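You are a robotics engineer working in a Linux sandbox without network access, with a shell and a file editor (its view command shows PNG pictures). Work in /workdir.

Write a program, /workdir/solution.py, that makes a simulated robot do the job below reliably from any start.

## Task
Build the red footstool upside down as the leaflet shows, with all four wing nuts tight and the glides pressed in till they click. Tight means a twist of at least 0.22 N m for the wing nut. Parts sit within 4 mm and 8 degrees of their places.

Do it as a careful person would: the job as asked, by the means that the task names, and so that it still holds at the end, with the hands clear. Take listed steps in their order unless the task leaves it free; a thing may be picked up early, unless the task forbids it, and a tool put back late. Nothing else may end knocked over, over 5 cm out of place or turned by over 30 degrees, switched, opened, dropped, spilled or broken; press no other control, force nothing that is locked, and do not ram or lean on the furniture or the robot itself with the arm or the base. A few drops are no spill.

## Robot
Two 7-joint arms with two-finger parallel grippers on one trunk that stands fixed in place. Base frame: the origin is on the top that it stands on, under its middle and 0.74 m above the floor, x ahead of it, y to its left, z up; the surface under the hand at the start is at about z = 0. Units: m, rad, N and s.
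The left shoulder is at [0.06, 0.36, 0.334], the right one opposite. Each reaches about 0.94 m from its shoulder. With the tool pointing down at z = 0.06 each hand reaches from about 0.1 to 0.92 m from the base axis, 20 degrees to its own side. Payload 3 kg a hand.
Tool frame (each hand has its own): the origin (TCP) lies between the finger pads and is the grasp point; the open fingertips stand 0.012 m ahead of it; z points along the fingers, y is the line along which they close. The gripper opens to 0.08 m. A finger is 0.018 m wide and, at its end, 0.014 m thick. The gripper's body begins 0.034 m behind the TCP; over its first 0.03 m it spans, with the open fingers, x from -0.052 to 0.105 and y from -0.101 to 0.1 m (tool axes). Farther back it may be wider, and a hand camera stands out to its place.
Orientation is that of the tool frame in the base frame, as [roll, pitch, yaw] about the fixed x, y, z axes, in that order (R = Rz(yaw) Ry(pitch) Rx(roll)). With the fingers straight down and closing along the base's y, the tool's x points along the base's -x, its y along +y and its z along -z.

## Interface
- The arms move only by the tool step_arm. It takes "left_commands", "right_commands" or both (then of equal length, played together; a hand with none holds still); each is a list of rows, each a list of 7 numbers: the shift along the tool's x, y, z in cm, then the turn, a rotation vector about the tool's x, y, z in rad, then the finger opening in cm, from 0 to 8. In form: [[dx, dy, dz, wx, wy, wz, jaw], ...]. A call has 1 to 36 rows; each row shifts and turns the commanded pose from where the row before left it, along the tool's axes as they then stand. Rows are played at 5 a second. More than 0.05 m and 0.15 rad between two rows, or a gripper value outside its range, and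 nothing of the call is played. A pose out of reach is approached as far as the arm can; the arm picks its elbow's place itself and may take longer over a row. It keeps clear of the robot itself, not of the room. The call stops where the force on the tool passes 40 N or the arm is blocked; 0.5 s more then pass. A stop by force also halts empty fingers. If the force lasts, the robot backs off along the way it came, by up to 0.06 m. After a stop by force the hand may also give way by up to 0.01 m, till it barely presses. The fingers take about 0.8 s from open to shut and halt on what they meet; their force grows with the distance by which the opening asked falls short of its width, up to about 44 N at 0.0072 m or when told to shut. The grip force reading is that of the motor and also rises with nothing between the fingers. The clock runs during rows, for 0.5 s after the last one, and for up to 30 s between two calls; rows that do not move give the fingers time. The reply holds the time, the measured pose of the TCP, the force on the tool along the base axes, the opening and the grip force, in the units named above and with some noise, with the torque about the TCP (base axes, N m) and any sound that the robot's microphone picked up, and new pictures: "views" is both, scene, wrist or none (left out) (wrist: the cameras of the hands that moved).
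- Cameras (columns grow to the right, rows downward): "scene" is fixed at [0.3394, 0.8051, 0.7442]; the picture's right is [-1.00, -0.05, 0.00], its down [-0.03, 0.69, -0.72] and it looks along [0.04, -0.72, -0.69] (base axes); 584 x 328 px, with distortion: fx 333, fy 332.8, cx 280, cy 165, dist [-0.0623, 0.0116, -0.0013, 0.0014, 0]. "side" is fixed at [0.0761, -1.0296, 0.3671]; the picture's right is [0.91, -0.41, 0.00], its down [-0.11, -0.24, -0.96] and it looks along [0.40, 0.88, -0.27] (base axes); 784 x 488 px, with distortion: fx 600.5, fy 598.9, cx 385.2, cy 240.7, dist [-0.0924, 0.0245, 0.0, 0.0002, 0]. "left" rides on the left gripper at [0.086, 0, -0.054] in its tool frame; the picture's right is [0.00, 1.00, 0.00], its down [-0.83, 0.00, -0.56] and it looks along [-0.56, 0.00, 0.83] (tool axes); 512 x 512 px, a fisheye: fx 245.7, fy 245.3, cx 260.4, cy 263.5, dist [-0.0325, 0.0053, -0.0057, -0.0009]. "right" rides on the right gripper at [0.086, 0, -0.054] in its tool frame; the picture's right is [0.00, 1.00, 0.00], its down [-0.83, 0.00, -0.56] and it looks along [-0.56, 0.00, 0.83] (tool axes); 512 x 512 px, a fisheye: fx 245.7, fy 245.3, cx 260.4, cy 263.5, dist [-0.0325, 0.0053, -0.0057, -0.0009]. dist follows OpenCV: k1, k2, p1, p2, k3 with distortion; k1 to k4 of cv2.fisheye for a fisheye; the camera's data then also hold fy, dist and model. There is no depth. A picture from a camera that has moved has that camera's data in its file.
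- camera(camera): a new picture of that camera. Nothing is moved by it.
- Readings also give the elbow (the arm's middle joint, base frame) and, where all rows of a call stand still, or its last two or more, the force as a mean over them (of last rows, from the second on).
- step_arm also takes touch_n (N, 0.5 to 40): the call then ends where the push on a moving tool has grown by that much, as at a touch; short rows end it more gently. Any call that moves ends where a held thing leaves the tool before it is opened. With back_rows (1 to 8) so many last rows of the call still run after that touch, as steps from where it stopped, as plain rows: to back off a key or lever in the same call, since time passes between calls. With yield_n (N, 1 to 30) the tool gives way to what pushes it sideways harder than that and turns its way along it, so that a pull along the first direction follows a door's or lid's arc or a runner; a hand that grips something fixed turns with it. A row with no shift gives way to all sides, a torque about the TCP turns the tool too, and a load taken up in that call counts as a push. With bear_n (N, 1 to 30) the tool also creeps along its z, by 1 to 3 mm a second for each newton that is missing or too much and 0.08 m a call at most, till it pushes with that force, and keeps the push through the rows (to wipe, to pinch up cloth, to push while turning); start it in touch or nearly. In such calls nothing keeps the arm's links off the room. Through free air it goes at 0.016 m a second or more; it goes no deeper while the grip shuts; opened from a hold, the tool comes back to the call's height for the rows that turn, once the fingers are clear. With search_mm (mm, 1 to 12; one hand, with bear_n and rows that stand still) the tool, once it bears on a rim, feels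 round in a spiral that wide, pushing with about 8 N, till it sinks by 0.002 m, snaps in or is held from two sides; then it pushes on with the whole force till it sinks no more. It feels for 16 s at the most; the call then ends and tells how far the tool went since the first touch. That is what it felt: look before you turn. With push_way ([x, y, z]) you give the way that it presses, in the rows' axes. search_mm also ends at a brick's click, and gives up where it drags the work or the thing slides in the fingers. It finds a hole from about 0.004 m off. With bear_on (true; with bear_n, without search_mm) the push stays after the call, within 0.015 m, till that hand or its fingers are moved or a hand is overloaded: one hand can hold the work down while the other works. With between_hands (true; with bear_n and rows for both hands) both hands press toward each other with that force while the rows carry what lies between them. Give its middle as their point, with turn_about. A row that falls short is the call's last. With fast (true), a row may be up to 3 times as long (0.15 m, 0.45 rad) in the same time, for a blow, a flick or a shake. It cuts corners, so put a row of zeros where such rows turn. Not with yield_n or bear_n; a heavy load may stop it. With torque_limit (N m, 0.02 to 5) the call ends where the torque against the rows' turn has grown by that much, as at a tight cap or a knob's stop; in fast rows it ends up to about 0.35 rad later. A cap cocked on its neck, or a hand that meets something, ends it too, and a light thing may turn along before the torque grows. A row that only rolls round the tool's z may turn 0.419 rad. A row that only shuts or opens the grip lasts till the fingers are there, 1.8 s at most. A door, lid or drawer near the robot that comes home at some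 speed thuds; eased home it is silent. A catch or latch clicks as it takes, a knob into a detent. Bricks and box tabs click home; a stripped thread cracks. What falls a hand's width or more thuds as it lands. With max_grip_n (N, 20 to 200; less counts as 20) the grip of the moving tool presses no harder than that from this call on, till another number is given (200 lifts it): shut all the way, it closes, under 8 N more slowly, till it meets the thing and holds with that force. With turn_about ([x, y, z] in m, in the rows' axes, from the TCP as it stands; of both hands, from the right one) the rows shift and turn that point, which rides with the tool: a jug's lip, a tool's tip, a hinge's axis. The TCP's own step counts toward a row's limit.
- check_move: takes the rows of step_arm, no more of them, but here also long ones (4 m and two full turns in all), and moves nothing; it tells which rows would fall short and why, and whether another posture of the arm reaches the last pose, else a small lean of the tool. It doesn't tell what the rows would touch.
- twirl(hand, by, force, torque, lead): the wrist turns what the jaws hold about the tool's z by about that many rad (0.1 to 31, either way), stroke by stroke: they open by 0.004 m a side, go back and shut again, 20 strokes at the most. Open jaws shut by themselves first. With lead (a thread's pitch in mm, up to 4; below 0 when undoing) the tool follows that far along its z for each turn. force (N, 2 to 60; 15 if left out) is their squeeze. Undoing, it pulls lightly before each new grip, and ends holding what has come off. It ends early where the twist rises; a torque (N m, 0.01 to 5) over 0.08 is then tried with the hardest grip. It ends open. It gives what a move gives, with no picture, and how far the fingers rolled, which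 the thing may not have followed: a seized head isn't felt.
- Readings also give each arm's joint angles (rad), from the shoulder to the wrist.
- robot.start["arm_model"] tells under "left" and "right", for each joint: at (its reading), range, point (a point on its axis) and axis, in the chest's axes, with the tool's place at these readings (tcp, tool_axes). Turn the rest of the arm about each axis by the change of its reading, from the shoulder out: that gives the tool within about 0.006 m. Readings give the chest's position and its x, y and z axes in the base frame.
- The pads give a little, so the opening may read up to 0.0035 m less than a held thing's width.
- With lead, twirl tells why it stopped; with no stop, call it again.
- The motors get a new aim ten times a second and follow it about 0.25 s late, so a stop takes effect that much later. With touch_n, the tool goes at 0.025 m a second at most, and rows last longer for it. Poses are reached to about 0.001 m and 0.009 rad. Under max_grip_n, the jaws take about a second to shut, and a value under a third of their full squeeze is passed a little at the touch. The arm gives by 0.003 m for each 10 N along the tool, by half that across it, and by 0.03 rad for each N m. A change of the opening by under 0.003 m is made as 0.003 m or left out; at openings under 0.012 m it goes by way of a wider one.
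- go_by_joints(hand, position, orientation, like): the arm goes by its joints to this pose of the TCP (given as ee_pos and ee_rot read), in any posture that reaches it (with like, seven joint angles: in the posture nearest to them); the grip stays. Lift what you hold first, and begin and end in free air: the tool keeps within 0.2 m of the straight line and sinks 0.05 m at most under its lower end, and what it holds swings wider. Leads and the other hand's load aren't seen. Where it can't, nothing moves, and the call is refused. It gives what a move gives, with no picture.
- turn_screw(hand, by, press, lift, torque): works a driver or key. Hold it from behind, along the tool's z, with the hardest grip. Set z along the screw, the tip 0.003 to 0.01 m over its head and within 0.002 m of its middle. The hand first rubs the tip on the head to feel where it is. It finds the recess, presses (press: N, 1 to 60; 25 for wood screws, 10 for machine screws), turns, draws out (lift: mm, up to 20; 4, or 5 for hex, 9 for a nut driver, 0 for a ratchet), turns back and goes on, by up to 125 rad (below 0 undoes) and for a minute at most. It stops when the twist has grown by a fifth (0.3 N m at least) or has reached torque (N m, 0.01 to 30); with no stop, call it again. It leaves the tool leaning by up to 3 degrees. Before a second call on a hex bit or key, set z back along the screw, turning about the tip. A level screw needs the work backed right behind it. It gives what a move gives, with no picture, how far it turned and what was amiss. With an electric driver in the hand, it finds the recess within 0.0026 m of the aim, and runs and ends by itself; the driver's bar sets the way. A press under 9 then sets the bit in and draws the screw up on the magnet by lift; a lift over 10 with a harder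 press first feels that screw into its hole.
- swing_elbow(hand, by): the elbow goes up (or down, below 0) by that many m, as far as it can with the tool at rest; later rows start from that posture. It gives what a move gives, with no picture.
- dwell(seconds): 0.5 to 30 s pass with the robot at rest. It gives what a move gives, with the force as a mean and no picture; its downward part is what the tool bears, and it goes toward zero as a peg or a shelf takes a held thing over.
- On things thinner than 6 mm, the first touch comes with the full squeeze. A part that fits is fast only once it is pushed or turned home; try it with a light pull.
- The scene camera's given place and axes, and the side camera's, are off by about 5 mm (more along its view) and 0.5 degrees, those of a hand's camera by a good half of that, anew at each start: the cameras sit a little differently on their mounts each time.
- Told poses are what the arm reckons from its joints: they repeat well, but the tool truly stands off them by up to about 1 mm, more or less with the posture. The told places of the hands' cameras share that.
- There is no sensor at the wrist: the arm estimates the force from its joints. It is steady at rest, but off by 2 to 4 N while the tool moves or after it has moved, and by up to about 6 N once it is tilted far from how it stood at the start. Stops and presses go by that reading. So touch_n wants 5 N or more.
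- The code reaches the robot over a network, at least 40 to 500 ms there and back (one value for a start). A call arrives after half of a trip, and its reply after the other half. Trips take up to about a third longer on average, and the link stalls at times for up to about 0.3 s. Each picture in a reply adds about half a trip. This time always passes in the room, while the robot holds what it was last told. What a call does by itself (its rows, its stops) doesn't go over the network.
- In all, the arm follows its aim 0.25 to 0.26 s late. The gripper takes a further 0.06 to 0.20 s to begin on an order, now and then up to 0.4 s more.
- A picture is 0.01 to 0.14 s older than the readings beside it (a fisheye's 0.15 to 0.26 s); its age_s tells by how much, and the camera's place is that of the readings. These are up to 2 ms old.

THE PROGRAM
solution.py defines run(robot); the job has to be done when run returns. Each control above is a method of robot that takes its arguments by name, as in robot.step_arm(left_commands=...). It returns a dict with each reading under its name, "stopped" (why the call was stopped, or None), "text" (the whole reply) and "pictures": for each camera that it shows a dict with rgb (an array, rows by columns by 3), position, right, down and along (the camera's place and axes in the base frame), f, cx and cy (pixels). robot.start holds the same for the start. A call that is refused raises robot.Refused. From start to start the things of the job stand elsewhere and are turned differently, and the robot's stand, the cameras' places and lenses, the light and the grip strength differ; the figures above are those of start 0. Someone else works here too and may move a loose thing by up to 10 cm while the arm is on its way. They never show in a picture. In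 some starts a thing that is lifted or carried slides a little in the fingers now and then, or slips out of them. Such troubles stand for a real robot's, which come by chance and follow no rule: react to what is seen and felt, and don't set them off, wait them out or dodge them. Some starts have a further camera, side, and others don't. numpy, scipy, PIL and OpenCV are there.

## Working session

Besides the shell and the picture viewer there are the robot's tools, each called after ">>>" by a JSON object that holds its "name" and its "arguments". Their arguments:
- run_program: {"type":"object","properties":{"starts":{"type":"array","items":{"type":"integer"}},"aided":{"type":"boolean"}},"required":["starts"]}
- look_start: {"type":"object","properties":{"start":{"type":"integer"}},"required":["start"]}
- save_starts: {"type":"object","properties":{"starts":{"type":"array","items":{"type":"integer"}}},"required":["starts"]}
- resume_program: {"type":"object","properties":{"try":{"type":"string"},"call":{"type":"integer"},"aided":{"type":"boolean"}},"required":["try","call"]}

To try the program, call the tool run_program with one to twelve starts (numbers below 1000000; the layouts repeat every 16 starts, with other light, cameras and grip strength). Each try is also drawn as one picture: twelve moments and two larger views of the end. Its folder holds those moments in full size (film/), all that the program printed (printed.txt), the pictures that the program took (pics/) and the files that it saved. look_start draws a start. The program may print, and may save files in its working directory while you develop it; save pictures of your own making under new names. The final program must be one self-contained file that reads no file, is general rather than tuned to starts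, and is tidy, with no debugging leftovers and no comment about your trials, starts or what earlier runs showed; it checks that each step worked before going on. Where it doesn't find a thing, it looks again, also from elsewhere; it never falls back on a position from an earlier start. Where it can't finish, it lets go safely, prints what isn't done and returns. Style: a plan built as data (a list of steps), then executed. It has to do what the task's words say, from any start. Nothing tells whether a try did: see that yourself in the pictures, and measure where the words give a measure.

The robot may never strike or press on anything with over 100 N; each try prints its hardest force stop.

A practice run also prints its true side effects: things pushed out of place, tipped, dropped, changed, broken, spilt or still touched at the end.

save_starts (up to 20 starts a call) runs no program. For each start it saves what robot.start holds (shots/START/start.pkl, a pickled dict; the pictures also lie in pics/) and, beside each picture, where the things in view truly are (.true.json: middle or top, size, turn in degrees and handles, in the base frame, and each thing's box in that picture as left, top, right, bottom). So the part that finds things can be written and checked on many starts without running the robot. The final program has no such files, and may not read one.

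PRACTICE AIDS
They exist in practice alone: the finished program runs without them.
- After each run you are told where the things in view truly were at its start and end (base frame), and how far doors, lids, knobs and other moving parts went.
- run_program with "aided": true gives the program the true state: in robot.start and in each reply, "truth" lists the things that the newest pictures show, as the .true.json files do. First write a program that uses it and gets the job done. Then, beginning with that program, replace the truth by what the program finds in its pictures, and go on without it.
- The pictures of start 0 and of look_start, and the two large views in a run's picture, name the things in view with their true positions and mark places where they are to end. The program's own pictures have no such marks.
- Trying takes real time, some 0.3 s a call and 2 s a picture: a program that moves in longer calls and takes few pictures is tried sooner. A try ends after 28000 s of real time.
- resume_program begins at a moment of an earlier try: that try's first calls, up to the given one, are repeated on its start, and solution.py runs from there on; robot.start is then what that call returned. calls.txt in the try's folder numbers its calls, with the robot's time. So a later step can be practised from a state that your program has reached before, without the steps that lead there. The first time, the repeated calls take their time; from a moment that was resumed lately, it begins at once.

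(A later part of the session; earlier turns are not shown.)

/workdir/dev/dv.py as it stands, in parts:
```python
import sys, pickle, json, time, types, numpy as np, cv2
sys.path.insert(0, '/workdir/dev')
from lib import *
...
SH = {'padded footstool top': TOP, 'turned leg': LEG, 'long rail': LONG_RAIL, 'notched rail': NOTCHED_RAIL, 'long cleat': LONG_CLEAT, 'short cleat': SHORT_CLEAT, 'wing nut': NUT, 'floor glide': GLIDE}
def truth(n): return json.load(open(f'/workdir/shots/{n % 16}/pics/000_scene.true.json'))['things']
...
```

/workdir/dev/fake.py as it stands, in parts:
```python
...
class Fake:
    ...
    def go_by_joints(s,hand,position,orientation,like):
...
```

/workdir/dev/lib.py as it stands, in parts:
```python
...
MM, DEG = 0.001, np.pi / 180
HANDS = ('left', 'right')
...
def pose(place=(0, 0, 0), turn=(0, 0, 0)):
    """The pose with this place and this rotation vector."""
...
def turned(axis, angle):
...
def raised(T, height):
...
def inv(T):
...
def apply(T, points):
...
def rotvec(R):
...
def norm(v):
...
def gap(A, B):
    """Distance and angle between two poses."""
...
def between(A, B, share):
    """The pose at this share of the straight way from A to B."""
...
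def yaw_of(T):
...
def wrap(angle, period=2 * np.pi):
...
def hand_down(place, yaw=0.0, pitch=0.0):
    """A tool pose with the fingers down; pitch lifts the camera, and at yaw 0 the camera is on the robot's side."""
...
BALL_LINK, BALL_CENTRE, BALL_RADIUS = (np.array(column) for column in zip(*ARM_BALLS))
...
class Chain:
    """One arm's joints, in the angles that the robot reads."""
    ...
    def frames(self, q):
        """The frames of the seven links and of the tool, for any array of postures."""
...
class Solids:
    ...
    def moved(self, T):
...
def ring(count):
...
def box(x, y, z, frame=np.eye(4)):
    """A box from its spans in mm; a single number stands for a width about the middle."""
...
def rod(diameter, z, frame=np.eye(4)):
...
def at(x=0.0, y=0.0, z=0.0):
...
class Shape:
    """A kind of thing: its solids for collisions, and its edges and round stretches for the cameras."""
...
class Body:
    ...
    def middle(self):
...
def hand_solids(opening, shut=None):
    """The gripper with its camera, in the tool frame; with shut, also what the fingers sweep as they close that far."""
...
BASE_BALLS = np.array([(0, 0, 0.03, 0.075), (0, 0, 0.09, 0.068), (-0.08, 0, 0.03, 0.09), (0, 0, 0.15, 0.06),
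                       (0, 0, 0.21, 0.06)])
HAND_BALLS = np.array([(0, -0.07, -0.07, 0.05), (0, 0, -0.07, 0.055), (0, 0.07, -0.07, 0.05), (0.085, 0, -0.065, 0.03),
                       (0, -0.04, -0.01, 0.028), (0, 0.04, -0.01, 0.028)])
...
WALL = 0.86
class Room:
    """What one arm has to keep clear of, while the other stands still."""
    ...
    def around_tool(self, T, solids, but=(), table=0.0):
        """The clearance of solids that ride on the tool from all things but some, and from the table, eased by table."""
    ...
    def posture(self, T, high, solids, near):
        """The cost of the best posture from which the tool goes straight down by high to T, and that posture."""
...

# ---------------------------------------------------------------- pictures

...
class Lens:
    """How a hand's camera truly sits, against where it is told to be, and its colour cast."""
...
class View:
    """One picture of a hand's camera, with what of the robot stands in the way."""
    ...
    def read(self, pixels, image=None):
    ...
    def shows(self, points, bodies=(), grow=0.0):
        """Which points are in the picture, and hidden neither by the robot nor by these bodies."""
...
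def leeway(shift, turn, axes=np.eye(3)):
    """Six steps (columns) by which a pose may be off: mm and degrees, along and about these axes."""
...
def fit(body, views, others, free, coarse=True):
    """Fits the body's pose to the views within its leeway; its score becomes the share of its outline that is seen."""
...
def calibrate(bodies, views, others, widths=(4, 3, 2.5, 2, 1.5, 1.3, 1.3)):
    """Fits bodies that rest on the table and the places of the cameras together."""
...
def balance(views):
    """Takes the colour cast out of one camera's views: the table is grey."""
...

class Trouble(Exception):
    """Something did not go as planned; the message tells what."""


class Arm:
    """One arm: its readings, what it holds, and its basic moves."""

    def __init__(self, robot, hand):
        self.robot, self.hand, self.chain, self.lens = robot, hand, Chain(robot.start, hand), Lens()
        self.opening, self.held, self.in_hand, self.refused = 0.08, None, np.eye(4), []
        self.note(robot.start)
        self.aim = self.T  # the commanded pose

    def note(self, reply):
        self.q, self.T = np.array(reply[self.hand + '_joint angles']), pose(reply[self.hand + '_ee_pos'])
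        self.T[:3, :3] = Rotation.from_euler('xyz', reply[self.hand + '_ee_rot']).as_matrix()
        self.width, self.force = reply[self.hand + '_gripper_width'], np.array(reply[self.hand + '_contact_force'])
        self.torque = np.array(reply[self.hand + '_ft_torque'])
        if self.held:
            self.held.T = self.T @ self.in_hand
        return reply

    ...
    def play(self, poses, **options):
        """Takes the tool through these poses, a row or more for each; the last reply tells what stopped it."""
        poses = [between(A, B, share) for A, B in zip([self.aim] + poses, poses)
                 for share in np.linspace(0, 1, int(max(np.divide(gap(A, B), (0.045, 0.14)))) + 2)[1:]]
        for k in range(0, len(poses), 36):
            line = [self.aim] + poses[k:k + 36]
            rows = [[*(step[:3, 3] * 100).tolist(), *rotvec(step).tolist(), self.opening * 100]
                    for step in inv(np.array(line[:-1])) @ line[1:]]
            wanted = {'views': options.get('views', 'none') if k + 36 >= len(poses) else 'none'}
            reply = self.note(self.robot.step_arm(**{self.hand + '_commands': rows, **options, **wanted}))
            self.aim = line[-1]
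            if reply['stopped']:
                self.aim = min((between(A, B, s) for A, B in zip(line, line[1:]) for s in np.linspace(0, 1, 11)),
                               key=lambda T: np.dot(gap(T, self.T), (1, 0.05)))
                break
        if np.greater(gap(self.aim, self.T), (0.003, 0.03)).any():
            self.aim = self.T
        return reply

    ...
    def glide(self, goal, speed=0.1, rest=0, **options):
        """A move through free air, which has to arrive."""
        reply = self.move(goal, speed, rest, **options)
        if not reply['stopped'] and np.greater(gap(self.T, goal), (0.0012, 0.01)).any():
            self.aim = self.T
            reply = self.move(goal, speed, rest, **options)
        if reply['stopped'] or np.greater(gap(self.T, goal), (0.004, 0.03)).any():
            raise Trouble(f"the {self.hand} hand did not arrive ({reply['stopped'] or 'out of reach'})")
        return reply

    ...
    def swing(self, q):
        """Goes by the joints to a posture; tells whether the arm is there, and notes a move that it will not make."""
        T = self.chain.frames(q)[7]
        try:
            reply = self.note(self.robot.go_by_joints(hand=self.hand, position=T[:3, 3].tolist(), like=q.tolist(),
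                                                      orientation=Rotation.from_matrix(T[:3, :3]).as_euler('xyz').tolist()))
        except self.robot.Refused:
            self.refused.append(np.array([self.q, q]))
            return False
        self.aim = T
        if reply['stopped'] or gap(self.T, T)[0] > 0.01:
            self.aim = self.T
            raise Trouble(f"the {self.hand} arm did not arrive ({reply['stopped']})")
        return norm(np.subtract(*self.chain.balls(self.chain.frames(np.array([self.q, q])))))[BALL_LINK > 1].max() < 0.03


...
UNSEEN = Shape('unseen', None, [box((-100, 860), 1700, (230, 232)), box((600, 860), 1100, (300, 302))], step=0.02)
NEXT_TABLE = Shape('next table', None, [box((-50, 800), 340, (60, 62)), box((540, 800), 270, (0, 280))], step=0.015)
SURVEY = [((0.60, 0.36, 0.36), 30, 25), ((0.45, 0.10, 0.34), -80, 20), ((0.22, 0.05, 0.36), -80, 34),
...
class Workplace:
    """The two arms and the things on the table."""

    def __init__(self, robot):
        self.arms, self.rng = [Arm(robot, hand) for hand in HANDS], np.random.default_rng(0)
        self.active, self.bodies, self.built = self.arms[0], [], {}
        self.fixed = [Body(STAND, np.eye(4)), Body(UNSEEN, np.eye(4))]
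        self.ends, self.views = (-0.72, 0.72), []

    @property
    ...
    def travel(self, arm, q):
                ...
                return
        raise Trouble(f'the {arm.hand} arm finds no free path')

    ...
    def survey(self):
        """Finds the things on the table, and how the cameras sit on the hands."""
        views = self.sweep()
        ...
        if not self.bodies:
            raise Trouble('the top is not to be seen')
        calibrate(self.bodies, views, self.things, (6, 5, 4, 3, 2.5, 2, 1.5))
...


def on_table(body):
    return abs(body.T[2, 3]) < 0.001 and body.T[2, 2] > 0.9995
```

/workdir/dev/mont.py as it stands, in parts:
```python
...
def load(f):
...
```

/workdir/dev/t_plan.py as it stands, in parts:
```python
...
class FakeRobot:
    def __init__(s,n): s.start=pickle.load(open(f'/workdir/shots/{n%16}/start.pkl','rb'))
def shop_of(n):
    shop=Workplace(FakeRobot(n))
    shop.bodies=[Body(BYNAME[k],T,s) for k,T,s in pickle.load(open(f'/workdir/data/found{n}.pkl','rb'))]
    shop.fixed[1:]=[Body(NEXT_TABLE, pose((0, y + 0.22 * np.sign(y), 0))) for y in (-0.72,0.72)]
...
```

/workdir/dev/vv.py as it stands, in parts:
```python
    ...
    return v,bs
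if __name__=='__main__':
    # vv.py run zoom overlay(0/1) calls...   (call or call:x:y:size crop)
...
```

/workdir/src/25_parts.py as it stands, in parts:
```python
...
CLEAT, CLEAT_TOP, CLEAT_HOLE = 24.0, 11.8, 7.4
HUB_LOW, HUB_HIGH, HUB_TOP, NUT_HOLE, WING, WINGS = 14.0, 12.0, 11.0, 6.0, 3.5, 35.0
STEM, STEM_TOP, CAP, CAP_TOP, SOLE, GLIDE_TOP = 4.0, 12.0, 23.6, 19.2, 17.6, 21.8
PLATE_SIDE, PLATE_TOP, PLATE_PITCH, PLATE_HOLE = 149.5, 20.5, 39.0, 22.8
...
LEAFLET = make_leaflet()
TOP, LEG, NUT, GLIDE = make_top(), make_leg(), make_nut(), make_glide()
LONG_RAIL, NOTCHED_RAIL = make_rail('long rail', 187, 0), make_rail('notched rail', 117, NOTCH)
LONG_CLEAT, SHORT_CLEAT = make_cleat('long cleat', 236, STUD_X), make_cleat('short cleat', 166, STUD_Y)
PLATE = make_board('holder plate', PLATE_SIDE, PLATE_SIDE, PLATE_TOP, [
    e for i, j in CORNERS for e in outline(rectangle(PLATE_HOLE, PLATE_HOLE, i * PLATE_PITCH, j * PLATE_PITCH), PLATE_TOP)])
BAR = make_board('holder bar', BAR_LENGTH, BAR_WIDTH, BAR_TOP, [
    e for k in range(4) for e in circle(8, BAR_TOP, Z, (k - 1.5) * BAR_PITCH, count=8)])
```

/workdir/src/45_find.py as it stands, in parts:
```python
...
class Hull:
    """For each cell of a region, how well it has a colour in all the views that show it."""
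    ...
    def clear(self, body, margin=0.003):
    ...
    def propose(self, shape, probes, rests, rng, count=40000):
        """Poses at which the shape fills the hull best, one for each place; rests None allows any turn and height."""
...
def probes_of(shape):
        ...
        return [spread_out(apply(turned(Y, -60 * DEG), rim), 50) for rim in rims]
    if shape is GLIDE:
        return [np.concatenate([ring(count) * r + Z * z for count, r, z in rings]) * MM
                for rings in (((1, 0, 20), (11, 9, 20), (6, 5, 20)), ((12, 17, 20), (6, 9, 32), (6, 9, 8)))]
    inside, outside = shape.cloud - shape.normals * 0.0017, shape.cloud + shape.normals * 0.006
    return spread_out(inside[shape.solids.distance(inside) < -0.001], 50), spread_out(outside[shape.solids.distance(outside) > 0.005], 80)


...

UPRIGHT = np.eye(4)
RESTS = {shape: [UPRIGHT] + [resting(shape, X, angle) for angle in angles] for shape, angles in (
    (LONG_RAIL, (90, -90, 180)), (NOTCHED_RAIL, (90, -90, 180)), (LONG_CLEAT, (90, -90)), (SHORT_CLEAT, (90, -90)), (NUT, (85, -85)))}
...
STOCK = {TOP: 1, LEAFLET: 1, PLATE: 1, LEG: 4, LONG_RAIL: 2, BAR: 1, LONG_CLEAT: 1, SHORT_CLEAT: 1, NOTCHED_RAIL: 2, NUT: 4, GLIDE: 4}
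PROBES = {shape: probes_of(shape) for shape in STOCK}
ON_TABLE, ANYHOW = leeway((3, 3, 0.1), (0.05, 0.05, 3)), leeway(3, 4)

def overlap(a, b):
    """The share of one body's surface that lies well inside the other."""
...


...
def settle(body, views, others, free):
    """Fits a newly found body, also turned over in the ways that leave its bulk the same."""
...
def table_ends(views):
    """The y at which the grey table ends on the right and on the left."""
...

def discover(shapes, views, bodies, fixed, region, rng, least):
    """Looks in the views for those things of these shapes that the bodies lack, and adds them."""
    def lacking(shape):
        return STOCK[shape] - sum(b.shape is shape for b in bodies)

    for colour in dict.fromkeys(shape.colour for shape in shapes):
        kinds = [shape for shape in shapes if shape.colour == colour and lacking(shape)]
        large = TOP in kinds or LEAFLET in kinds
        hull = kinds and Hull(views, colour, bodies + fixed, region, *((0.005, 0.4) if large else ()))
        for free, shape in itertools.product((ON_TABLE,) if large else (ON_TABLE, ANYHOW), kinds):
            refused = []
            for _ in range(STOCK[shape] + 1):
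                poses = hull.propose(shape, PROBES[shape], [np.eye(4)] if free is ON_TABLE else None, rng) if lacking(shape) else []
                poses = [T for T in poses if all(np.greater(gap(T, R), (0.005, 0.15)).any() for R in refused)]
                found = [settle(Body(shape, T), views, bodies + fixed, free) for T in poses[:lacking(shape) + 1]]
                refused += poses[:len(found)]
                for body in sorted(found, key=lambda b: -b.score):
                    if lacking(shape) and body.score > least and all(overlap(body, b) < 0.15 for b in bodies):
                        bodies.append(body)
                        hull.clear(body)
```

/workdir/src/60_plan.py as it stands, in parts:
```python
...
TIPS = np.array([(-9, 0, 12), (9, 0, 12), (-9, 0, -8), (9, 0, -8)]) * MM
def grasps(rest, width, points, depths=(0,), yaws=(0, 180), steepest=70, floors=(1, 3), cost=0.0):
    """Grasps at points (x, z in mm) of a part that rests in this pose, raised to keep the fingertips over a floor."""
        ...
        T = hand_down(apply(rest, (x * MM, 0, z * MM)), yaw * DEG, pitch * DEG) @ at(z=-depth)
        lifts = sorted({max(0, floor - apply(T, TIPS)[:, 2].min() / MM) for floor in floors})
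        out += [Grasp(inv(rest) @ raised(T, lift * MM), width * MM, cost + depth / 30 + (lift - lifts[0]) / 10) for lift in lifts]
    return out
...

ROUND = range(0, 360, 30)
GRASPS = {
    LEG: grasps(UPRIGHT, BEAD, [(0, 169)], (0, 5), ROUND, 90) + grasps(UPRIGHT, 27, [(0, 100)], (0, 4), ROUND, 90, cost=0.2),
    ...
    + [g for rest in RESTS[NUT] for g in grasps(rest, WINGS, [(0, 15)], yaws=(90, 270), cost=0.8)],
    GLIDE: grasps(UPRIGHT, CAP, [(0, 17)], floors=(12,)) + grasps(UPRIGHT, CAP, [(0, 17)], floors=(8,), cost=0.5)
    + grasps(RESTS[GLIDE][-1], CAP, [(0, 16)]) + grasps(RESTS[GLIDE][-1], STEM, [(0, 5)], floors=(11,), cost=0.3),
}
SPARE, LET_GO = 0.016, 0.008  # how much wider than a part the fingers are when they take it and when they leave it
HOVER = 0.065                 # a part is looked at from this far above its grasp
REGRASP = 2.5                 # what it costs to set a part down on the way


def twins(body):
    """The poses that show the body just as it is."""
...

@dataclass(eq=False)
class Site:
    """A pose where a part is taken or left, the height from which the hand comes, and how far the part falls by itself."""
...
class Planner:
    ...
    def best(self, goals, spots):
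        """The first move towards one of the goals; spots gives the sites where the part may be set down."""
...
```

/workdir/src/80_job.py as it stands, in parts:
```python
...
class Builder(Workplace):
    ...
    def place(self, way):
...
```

View /workdir/pics/tmp.png

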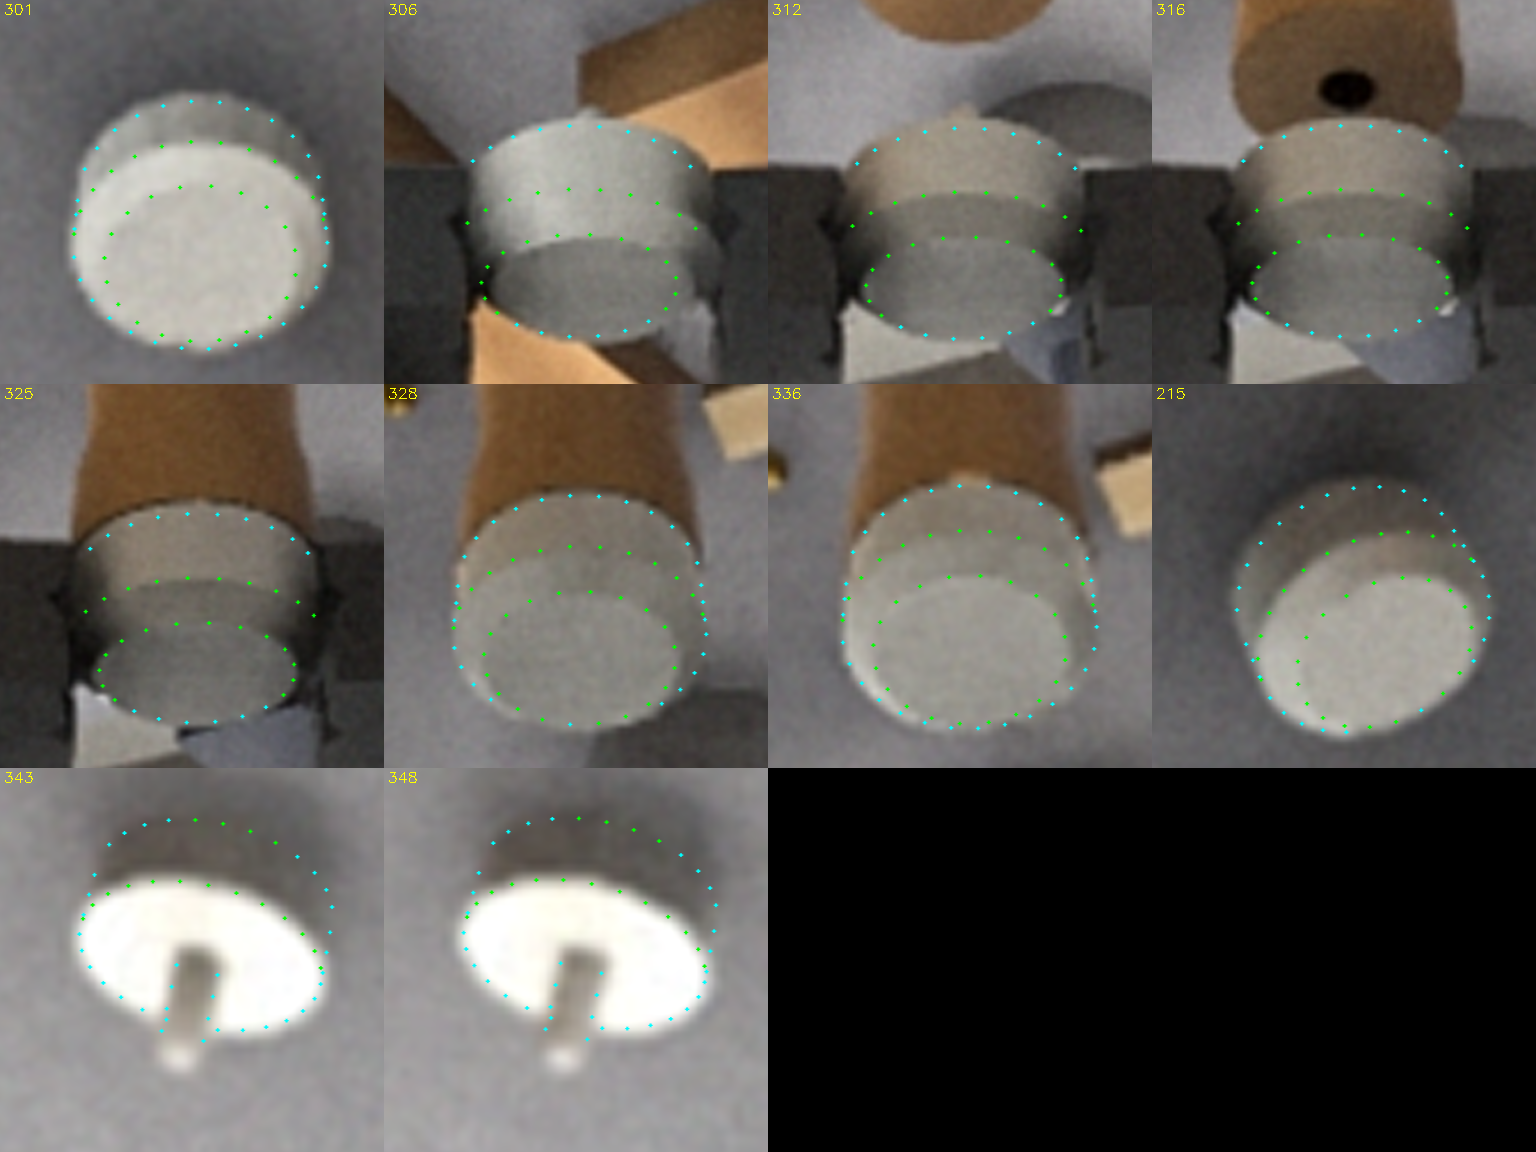

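```bash
cd /workdir && sed -i 's/= 4.0, 12.0, 23.6, 19.2, 17.6, 21.8/= 4.0, 11.1, 23.6, 19.2, 17.6, 21.8/' src/25_parts.py && python3 - <<'E'
p='/workdir/src/45_find.py'; s=open(p).read()
a=s.index('    if shape is GLIDE:'); b=s.index('    inside, outside = shape.cloud')
s=s[:a]+'''    if shape is GLIDE:
        return [np.concatenate([ring(count) * r + Z * z for count, r, z in rings]) * MM
                for rings in (((1, 0, 16), (6, 9, 19), (6, 9, 12), (5, 5, 20), (5, 6, 12)), ((12, 17, 16), (6, 9, 30), (6, 9, 2)))]
'''+s[b:]
a=s.index('def discover')
s=s[:a]+'''def discover(shapes, views, bodies, fixed, region, rng, least):
    """Looks in the views for those things of these shapes that the bodies lack and adds them; gives the doubtful rest."""
    def lacking(shape):
        return STOCK[shape] - sum(b.shape is shape for b in bodies)

    def candidates(shape, rests):
        poses = hull.propose(shape, PROBES[shape], rests, rng)
        poses = [T for T in poses if all(np.greater(gap(T, R), (0.005, 0.15)).any() for R in tried)][:lacking(shape) + 1]
        tried.extend(poses)
        return [settle(Body(shape, T), views, bodies + fixed, ANYHOW if rests is None else ON_TABLE) for T in poses]

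    doubtful = []
    for colour in dict.fromkeys(shape.colour for shape in shapes):
        kinds = [shape for shape in shapes if shape.colour == colour and lacking(shape)]
        large = TOP in kinds or LEAFLET in kinds
        hull = kinds and Hull(views, colour, bodies + fixed, region, *((0.005, 0.4) if large else ()))
        for upright, shape in itertools.product((True,) if large else (True, False), kinds):
            tried = []
            for _ in range(STOCK[shape] + 1):
                modes = [[UPRIGHT]] if upright else [[rest] for rest in RESTS.get(shape, [UPRIGHT])] + [None]
                found = [body for rests in modes * (lacking(shape) > 0) for body in candidates(shape, rests)]
                for body in sorted(found, key=lambda b: -b.score - 0.06 * on_table(b)):
                    if lacking(shape) and all(overlap(body, b) < 0.15 for b in bodies):
                        if body.score > least + 0.15 * (upright and not large):
                            bodies.append(body)
                            hull.clear(body)
                        else:
                            doubtful.append(body)
    return [b for b in doubtful if lacking(b.shape) and all(overlap(b, other) < 0.15 for other in bodies)]
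'''
s=s.replace('''def overlap(a, b):''','''def on_table(body):
    """Whether the body lies on the table in one of its usual resting poses."""
    level = twins(body)[0][2]
    return any(np.abs((level - rest[2]) * (1, 1, 1, 10)).max() < 0.012 for rest in RESTS.get(body.shape, [UPRIGHT]))


def twins(body):
    """The poses that show the body just as it is."""
    if body.shape is GLIDE:
        level = body.T @ turned(Z, np.arctan2(-body.T[2, 1], -body.T[2, 0]))
        return [level @ turned(Z, a * DEG) for a in ROUND]
    if body.shape in (LONG_CLEAT, SHORT_CLEAT):
        return sorted([body.T, body.T @ at(z=CLEAT_TOP) @ turned(X, np.pi)], key=lambda T: -T[2, 2])
    return [body.T]


def overlap(a, b):''')
s=s.replace("UPRIGHT = np.eye(4)\n","UPRIGHT, ROUND = np.eye(4), range(0, 360, 30)\n")
open(p,'w').write(s)
p='/workdir/src/60_plan.py'; s=open(p).read()
a=s.index('def twins(body)'); b=s.index('@dataclass(eq=False)\nclass Site')
s=s[:a]+s[b:]
s=s.replace("ROUND = range(0, 360, 30)\n","")
s=s.replace("GLIDE: grasps(UPRIGHT, CAP, [(0, 17)], floors=(12,)) + grasps(UPRIGHT, CAP, [(0, 17)], floors=(8,), cost=0.5)","GLIDE: grasps(UPRIGHT, CAP, [(0, 16)], (0, 4), steepest=90, floors=(12, 9))")
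s=s.replace("cost + depth / 30 + (lift - lifts[0]) / 10) for lift in lifts]","cost + depth / 30 + abs(lift - lifts[0]) / 10) for lift in lifts]")
s=s.replace("lifts = sorted({max(0, floor - apply(T, TIPS)[:, 2].min() / MM) for floor in floors})","lifts = list(dict.fromkeys(max(0, floor - apply(T, TIPS)[:, 2].min() / MM) for floor in floors))")
open(p,'w').write(s)
E
cat > src/50_arm.py <<'E'


# ---------------------------------------------------------------- moving an arm

class Trouble(Exception):
    """Something did not go as planned; the message tells what."""


class Arm:
    """One arm: its readings, what it holds, and its basic moves."""

    def __init__(self, robot, hand):
        self.robot, self.hand, self.chain, self.lens = robot, hand, Chain(robot.start, hand), Lens()
        self.opening, self.held, self.in_hand, self.refused = 0.08, None, np.eye(4), []
        self.note(robot.start)
        self.aim = self.T    # the commanded pose
        self.ceiling = 0.0   # the height from which the tool last came straight down

    def note(self, reply):
        self.q, self.T = np.array(reply[self.hand + '_joint angles']), pose(reply[self.hand + '_ee_pos'])
        self.T[:3, :3] = Rotation.from_euler('xyz', reply[self.hand + '_ee_rot']).as_matrix()
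        self.width, self.torque = reply[self.hand + '_gripper_width'], np.array(reply[self.hand + '_ft_torque'])
        if self.held:
            self.held.T = self.T @ self.in_hand
        return reply

    @property
    def solids(self):
        hand = hand_solids(max(self.width, self.opening))
        return hand + self.held.shape.solids.moved(self.in_hand) if self.held else hand

    @property
    def empty(self):
        return self.width < 0.0015

    def check_hold(self):
        if self.held and self.empty:
            raise Trouble(f'the {self.held.shape.name} slipped out of the fingers')

    def play(self, poses, **options):
        """Takes the tool through these poses, a row or more for each; the last reply tells what stopped it."""
        poses = [between(A, B, share) for A, B in zip([self.aim] + poses, poses)
                 for share in np.linspace(0, 1, int(max(np.divide(gap(A, B), (0.045, 0.14)))) + 2)[1:]]
        for k in range(0, len(poses), 36):
            line = [self.aim] + poses[k:k + 36]
            rows = [[*(step[:3, 3] * 100).tolist(), *rotvec(step).tolist(), self.opening * 100]
                    for step in inv(np.array(line[:-1])) @ line[1:]]
            wanted = {'views': options.get('views', 'none') if k + 36 >= len(poses) else 'none'}
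            reply = self.note(self.robot.step_arm(**{self.hand + '_commands': rows, **options, **wanted}))
            self.aim = line[-1]
            if reply['stopped']:
                self.aim = min((between(A, B, s) for A, B in zip(line, line[1:]) for s in np.linspace(0, 1, 11)),
                               key=lambda T: np.dot(gap(T, self.T), (1, 0.05)))
                break
        if np.greater(gap(self.aim, self.T), (0.003, 0.03)).any():
            self.aim = self.T
        self.check_hold()
        return reply

    def move(self, goal, speed=0.1, **options):
        """Takes the tool straight to the goal, easing in and out unless it feels its way."""
        far, angle = gap(self.aim, goal)
        count = int(np.ceil(max(far / speed * 5, angle / 0.085, 1)))
        shares = np.arange(1, count + 1) / count
        shares = shares if 'touch_n' in options else (shares + shares ** 2 * (3 - 2 * shares)) / 2
        return self.play([between(self.aim, goal, s) for s in shares], **options)

    def reach(self, goal, speed=0.1, **options):
        """A move through free air, which has to arrive."""
        reply = self.move(goal, speed, **options)
        if not reply['stopped'] and np.greater(gap(self.T, goal), (0.0012, 0.01)).any():
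            self.aim = self.T
            reply = self.move(goal, speed, **options)
        if reply['stopped'] or np.greater(gap(self.T, goal), (0.004, 0.03)).any():
            raise Trouble(f"the {self.hand} hand {'met something' if reply['stopped'] else 'fell short'}")

    def feel(self, goal):
        """A move close to things, which has to arrive without a touch."""
        self.reach(goal, 0.025, touch_n=10)

    def rise(self):
        if self.ceiling > self.aim[2, 3] + 0.002:
            self.reach(raised(self.aim, self.ceiling - self.aim[2, 3]), 0.08)

    def fingers(self, opening):
        if opening != self.opening:
            self.opening = min(float(opening), 0.08)
            self.play([self.aim])

    def let_go(self):
        self.held = None
        self.fingers(self.width + LET_GO + 0.001)

    def swing(self, q):
        """Goes by the joints to a posture; tells whether the arm is there, and notes a move that it will not make."""
        T = self.chain.frames(q)[7]
        try:
            reply = self.note(self.robot.go_by_joints(hand=self.hand, position=T[:3, 3].tolist(), like=q.tolist(),
                                                      orientation=Rotation.from_matrix(T[:3, :3]).as_euler('xyz').tolist()))
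        except self.robot.Refused:
            self.refused.append(np.array([self.q, q]))
            return False
        arrived = not reply['stopped'] and gap(self.T, T)[0] < 0.01
        self.aim, self.ceiling = T if arrived else self.T, self.T[2, 3]
        self.check_hold()
        if not arrived:
            raise Trouble(f'the {self.hand} arm was stopped on its way')
        return norm(np.subtract(*self.chain.balls(self.chain.frames(np.array([self.q, q])))))[BALL_LINK > 1].max() < 0.03
E
python3 - <<'E'
p='/workdir/src/50_arm.py'; s=open(p).read()
s=s.replace('''class Trouble(Exception):''','''SPARE, LET_GO = 0.016, 0.008  # how much wider than a part the fingers are when they take it and when they leave it


class Trouble(Exception):''')
open(p,'w').write(s)
p='/workdir/src/60_plan.py'; s=open(p).read()
s=s.replace('''SPARE, LET_GO = 0.016, 0.008  # how much wider than a part the fingers are when they take it and when they leave it
HOVER = 0.065                 # a part is looked at from this far above its grasp
REGRASP = 2.5                 # what it costs to set a part down on the way
''','''HOVER = 0.065  # a part is looked at from this far above its grasp
REGRASP = 2.5  # what it costs to set a part down on the way
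''')
open(p,'w').write(s)
E
cat > src/70_shop.py <<'E'


# ---------------------------------------------------------------- the workplace: what is known of it, and looking at it

STAND = Shape('stand', None, [rod(116, (0, 62), at(-20)), box((-70, 64), 72, (50, 125)),
                              box(56, 56, (0, 900), at(-22, 0, 110) @ turned(Y, -0.25))], step=0.008)
UNSEEN = Shape('unseen', None, [box((-100, 860), 1700, (230, 232)), box((600, 860), 1100, (300, 302))], step=0.02)
NEXT_TABLE = Shape('next table', None, [box((-50, 800), 340, (60, 62)), box((540, 800), 270, (0, 280))], step=0.015)
SURVEY = [((0.60, 0.36, 0.36), 30, 25), ((0.45, 0.10, 0.34), -80, 20), ((0.22, 0.05, 0.36), -80, 34),
          ((0.44, 0.12, 0.34), 80, 10), ((0.35, 0.54, 0.34), 80, 30)]  # the left hand's place, yaw and pitch
LOOKOUTS = [np.array([x, y, 0]) for x in (0.14, 0.36, 0.56) for y in (-0.55, -0.28, 0, 0.28, 0.55)]
PARKED = np.array([-1.4, -0.3, 0, 1.7, 0, 1.6, -0.5])
PARTS = [LEG, LONG_RAIL, LONG_CLEAT, SHORT_CLEAT, NOTCHED_RAIL, NUT, GLIDE]
SEEN = 0.5  # the score from which a thing counts as found


class Workplace:
    """The two arms and the things on the table."""

    def __init__(self, robot):
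        self.arms, self.rng = [Arm(robot, hand) for hand in HANDS], np.random.default_rng(0)
        self.active, self.bodies, self.built = self.arms[0], [], {}
        self.fixed = [Body(STAND, np.eye(4)), Body(UNSEEN, np.eye(4))]
        self.ends, self.hints = (-0.72, 0.72), []

    @property
    def top(self):
        return next(b for b in self.bodies if b.shape is TOP)

    @property
    def things(self):
        return self.bodies + self.fixed[:1]

    def loose(self, shape):
        return [b for b in self.bodies if b.shape is shape and b not in self.built.values()]

    def lacks(self, shape):
        return sum(b.shape is shape for b in self.bodies) < STOCK[shape]

    def lose(self, body):
        self.bodies.remove(body)
        self.hints.append(Body(body.shape, body.T, 1.0))

    def other(self, arm):
        return self.arms[1 - self.arms.index(arm)]

    def room(self, arm):
        """What the arm has to keep clear of while the other one is parked."""
        other = copy.copy(self.other(arm))
        other.q = PARKED
        return Room(arm, other, [b for b in self.bodies if b is not arm.held] + self.fixed)

    def follow_path(self, arm, q):
        for _ in range(6):
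            room = Room(arm, self.other(arm), [b for b in self.bodies if b is not arm.held] + self.fixed)
            path = room.path(arm.q, q, arm.solids, self.rng) if np.abs(arm.q - q).max() > 0.01 else []
            if path is None:
                break
            if all(arm.swing(station) for station in path):
                return
        raise Trouble(f'the {arm.hand} arm finds no free path')

    def travel(self, arm, q):
        """Brings the arm to a posture, once the other one is parked."""
        if np.abs(self.other(arm).q - PARKED).max() > 0.3:
            self.follow_path(self.other(arm), PARKED)
        self.active = arm
        self.follow_path(arm, q)

    def look(self, arm):
        reply = arm.play([arm.aim] * 2, views='wrist')
        balls = [np.column_stack([a.chain.balls(a.chain.frames(a.q)), BALL_RADIUS])[:-3 if a is arm else None] for a in self.arms]
        balls += [BASE_BALLS + (*a.chain.shoulder[:2], 0, 0) for a in self.arms]
        balls.append(np.column_stack([apply(self.other(arm).T, HAND_BALLS[:, :3]), HAND_BALLS[:, 3]]))
        if arm.hand not in reply['pictures']:
            raise Trouble(f'the {arm.hand} camera gave no picture')
        return View(reply['pictures'][arm.hand], arm.lens, arm.T, arm.width, np.concatenate(balls))

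    def look_from(self, arm, q):
        self.travel(arm, q)
        return self.look(arm)

    def look_around(self, place, high=0.24):
        """Up to three views of a place from different sides, by the hand that suits it best."""
        choices = []
        for arm in [self.active] if self.active.held else self.arms:
            room, solids, stops = self.room(arm), arm.solids, []
            for yaw, (lean, rise) in itertools.product(ROUND, ((0.4, 0), (0.6, 0.08))):
                T = hand_down((*place[:2], high + rise), yaw * DEG) @ pose((lean * (high + rise + 0.054) - 0.086, 0, 0))
                cost, q = room.posture(T, 0, solids, arm.q) if room.around_tool(T, solids) > 0.02 else (np.inf, None)
                stops += [(cost + 4 * rise + 0.25 * np.abs(q - arm.q).max(), apply(T, (0.086, 0, 0)), q)] if cost < 3 else []
            chosen = [min(stops, key=lambda stop: stop[0])] if stops else []
            while chosen and len(chosen) < 3:
                chosen.append(min(stops, key=lambda s: s[0] - 20 * min(0.6 * high, *(norm(s[1] - c[1]) for c in chosen))))
            if chosen:
                spread = min(norm(a[1] - b[1]) for a, b in itertools.combinations(chosen, 2))
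                choices.append((sum(c[0] for c in chosen) - 30 * min(spread, 0.6 * high) + (arm is not self.active), arm, chosen))
        if not choices:
            raise Trouble('no hand reaches a place to look from')
        _, arm, chosen = min(choices, key=lambda choice: choice[0])
        order = min(itertools.permutations(q for _, _, q in chosen), key=lambda qs: np.abs(np.diff([arm.q, *qs], axis=0)).max(1).sum())
        return [self.look_from(arm, q) for q in order]

    def search(self, shapes, views, region, least=SEEN):
        self.hints += discover(shapes, views, self.bodies, self.fixed[:1], region, self.rng, least)
        self.hints = [hint for hint in self.hints if self.lacks(hint.shape)]

    def refit(self, body, views, free, wider=(1, 3)):
        """Fits a known body anew, with more leeway where that matches clearly better; gives the fitted copy."""
        others = [b for b in self.things if b is not body]
        trials = [fit(Body(body.shape, body.T), views, others, free * factor) for factor in wider]
        return max(enumerate(trials), key=lambda trial: trial[1].score - 0.08 * trial[0])[1]

    def shift_top(self, T):
        for body in self.built.values():
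            body.T = T @ inv(self.top.T) @ body.T
        self.top.T = T

    def see_top(self, views):
        """Fits the top anew, and moves what is built on it along; tells whether it was seen."""
        self.shift_top(pose((*self.top.T[:2, 3], 0), Z * yaw_of(self.top.T)))
        seen = self.refit(self.top, views, leeway((1.5, 1.5, 0.7), (0.2, 0.2, 0.4)), (1, 4))
        if seen.score > 0.4:
            self.shift_top(seen.T)
        return seen.score > 0.4

    def find_top(self, views):
        """Looks for the top anywhere on the table."""
        found = []
        discover([TOP], views, found, self.fixed[:1], ((0, -0.6, 0.05), (0.8, 0.6, 0.085)), self.rng, 0.2)
        if not found:
            raise Trouble('the top is not to be seen')
        return found[0]

    def review(self, place, high=0.24):
        """Looks around a place, checks the things that should be there, and searches it for those that are missing."""
        views = self.look_around(place, high)
        if norm(place[:2] - self.top.T[:2, 3]) < 0.25 and not self.see_top(views):
            T = self.find_top(views).T
            self.shift_top(T @ turned(Z, np.pi * (T[:3, 0] @ self.top.T[:3, 0] < 0)))
            self.see_top(views)
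        for body in [b for shape in PARTS + [PLATE, BAR] for b in self.loose(shape) if b is not self.active.held]:
            others = [b for b in self.things if b is not body]
            if norm(body.middle[:2] - place[:2]) < 0.2 and sum(v.shows(body.middle[None], others)[0] for v in views) > 1:
                seen = self.refit(body, views, ON_TABLE if on_table(body) else ANYHOW, (1,))
                body.T = seen.T
                if seen.score < SEEN - 0.1:
                    self.lose(body)
        self.hints = [hint for hint in self.hints if norm(hint.middle[:2] - place[:2]) > 0.06]
        self.search([PLATE, BAR] + PARTS, views, ((*(place[:2] - 0.3), 0), (*(place[:2] + 0.3), 0.26)))
        return views

    def find(self, shape, effort):
        """Looks for what is lacking of a shape at so many places at the most, the likeliest first."""
        last = max((h for h in self.hints if h.shape is shape), key=lambda h: h.score, default=self.top).middle
        places = sorted(LOOKOUTS, key=lambda place: norm(place - last))
        for k in range(effort):
            hint = max((h for h in self.hints if h.shape is shape and h.score > 0.3), key=lambda h: h.score, default=None)
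            if not self.lacks(shape):
                return
            if hint and k % 3 < 2:
                self.hints.remove(hint)
                self.review(hint.middle, 0.24 if k == 0 else 0.16)
            else:
                places.append(places.pop(0))
                self.review(places[-1])

    def survey(self):
        """Finds the things on the table, and how the cameras sit on the hands."""
        views = []
        for arm, side in zip(self.arms, (1, -1)):
            for (x, y, z), yaw, pitch in SURVEY:
                T = hand_down((x, y * side, z), yaw * side * DEG, pitch * DEG)
                views.append(self.look_from(arm, self.room(arm).posture(T, 0, arm.solids, arm.q)[1]))
            balance(views[-len(SURVEY):])
        self.ends = table_ends(views)
        region = (-0.07, self.ends[0], 0), (0.8, self.ends[1], 0.2)
        self.bodies = [self.find_top(views)]
        calibrate(self.bodies, views, self.things, (6, 5, 4, 3, 2.5, 2, 1.5))
        self.search([LEAFLET], views, ((0.4, self.ends[0], 0), (WALL, self.ends[1], 0.22)), 0.3)
        self.search([PLATE, LEG, LONG_RAIL, BAR, LONG_CLEAT, SHORT_CLEAT, NOTCHED_RAIL], views, region)
        calibrate([b for b in self.bodies if on_table(b) and b.shape is not LEAFLET], views, self.things, (2.5, 2, 1.5, 1.3))
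        self.search([NUT, GLIDE], views, region)
        self.fixed[1:] = [Body(NEXT_TABLE, pose((0, y + 0.22 * np.sign(y), 0))) for y in self.ends]
        return views
E
cat > dev/t_detect.py <<'E'
import sys; sys.path.insert(0,'/workdir/dev')
from dv import *
class FakeRobot:
    def __init__(s,n): s.start=pickle.load(open(f'/workdir/shots/{n%16}/start.pkl','rb'))
def detect(n):
    views,lenses=survey(n); shop=Workplace(FakeRobot(n)); it=iter(views)
    shop.look_from=lambda arm,q: next(it); lib.balance=lambda v: None
    t=time.process_time(); shop.survey()
    return views,shop,time.process_time()-t
def report(n,bodies):
    out=[]; used=set()
    for t in truth(n):
        c=[b for b in bodies if b.shape is SH[t['name']] and norm(b.middle-t['centre'])<0.008]
        if not c: out.append(f"MISSING {t['name']} {t['centre']} {t['tilt']}"); continue
        b=c[0]; used.add(b); per={LEG:360,GLIDE:1e-6}.get(b.shape,180)*DEG
        e=wrap(yaw_of(b.T)-t['yaw']*DEG,per)/DEG; tilt=np.arccos(b.T[2,2].clip(-1,1))/DEG
        if (abs(e)>4 and t['tilt']==0) or abs(tilt-t['tilt'])>3: out.append(f"YAW {t['name']} {t['centre']} {e:.0f} tilt {tilt:.0f}/{t['tilt']}")
    for s,k in STOCK.items():
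        have=[b for b in bodies if b.shape is s]
        if len(have)<k: out.append(f'lack {s.name} {k-len(have)}')
        out+=[f'FALSE {s.name} {b.middle} {b.score:.2f}' for b in have if b not in used and s not in (NUT,GLIDE,LEAFLET,PLATE,BAR)]
    return out
if __name__=='__main__':
  for n in map(int,sys.argv[1:]):
    views,shop,ts=detect(n); bodies=shop.bodies
    print(n,f'{ts:.0f}s min',min((round(b.score,2),b.shape.name) for b in bodies),report(n,bodies),'glides',[f'{b.score:.2f}'+(f'/{np.arccos(b.T[2,2].clip(-1,1))/DEG:.0f}' if b.T[2,2]<.999 else '') for b in bodies if b.shape is GLIDE],'hints',[(h.shape.name,h.middle.round(2).tolist(),round(h.score,2)) for h in sorted(shop.hints,key=lambda h:-h.score)[:2]],flush=True)
    pickle.dump([(b.shape.name,b.T,b.score) for b in bodies],open(f'/workdir/data/found{n}.pkl','wb'))
E
mv src/75_seats.py src/80_job.py src/85_nuts.py /tmp/; bash dev/all_detect.sh
```

```text
0 16s min (0.43, 'top') [] glides ['0.75', '0.75', '0.74', '0.70'] hints []
1 23s min (0.43, 'top') ['lack glide 1'] glides ['0.70', '0.67', '0.72'] hints [('glide', [0.18, -0.83, 0.04], 0.45), ('glide', [0.18, -0.82, 0.03], 0.43)]
2 15s min (0.38, 'top') [] glides ['0.77', '0.68', '0.69/50', '0.60'] hints []
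3 18s min (0.43, 'top') [] glides ['0.71', '0.66', '0.65', '0.73/180'] hints []
5 15s min (0.36, 'top') [] glides ['0.74', '0.72', '0.71', '0.69'] hints []
6 16s min (0.62, 'top') [] glides ['0.71', '0.70', '0.69', '0.74/180'] hints []
7 16s min (0.51, 'top') [] glides ['0.76', '0.72', '0.72', '0.66'] hints []
8 14s min (0.56, 'top') ['YAW turned leg [0.547, 0.437, 0.089] 89 tilt 0/0'] glides ['0.79', '0.77', '0.74', '0.72'] hints []
9 24s min (0.43, 'top') ['MISSING turned leg [0.389, 0.149, 0.096] 0', 'lack leg 1'] glides ['0.77', '0.76', '0.73', '0.71'] hints [('leg', [0.39, 0.15, 0.1], 0.42), ('leg', [0.39, 0.15, 0.1], 0.41)]
10 13s min (0.41, 'top') [] glides ['0.72', '0.69', '0.68', '0.66'] hints []
11 12s min (0.57, 'top') [] glides ['0.72', '0.72', '0.70', '0.69'] hints []
12 16s min (0.58, 'top') [] glides ['0.74', '0.74', '0.70', '0.68'] hints []
13 13s min (0.61, 'wing nut') ['YAW wing nut [0.024, 0.143, 0.01] 9 tilt 0/0'] glides ['0.70', '0.67', '0.66', '0.64'] hints []
14 11s min (0.45, 'top') [] glides ['0.75', '0.72', '0.72', '0.71'] hints []
15 14s min (0.51, 'wing nut') [] glides ['0.69', '0.67', '0.60', '0.53/90'] hints []
17 17s min (0.47, 'top') ['YAW wing nut [0.526, 0.322, 0.01] 4 tilt 0/0'] glides ['0.74', '0.70', '0.68', '0.66'] hints []
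4 10s min (0.53, 'top') [] glides ['0.74', '0.72', '0.70', '0.69'] hints []
```

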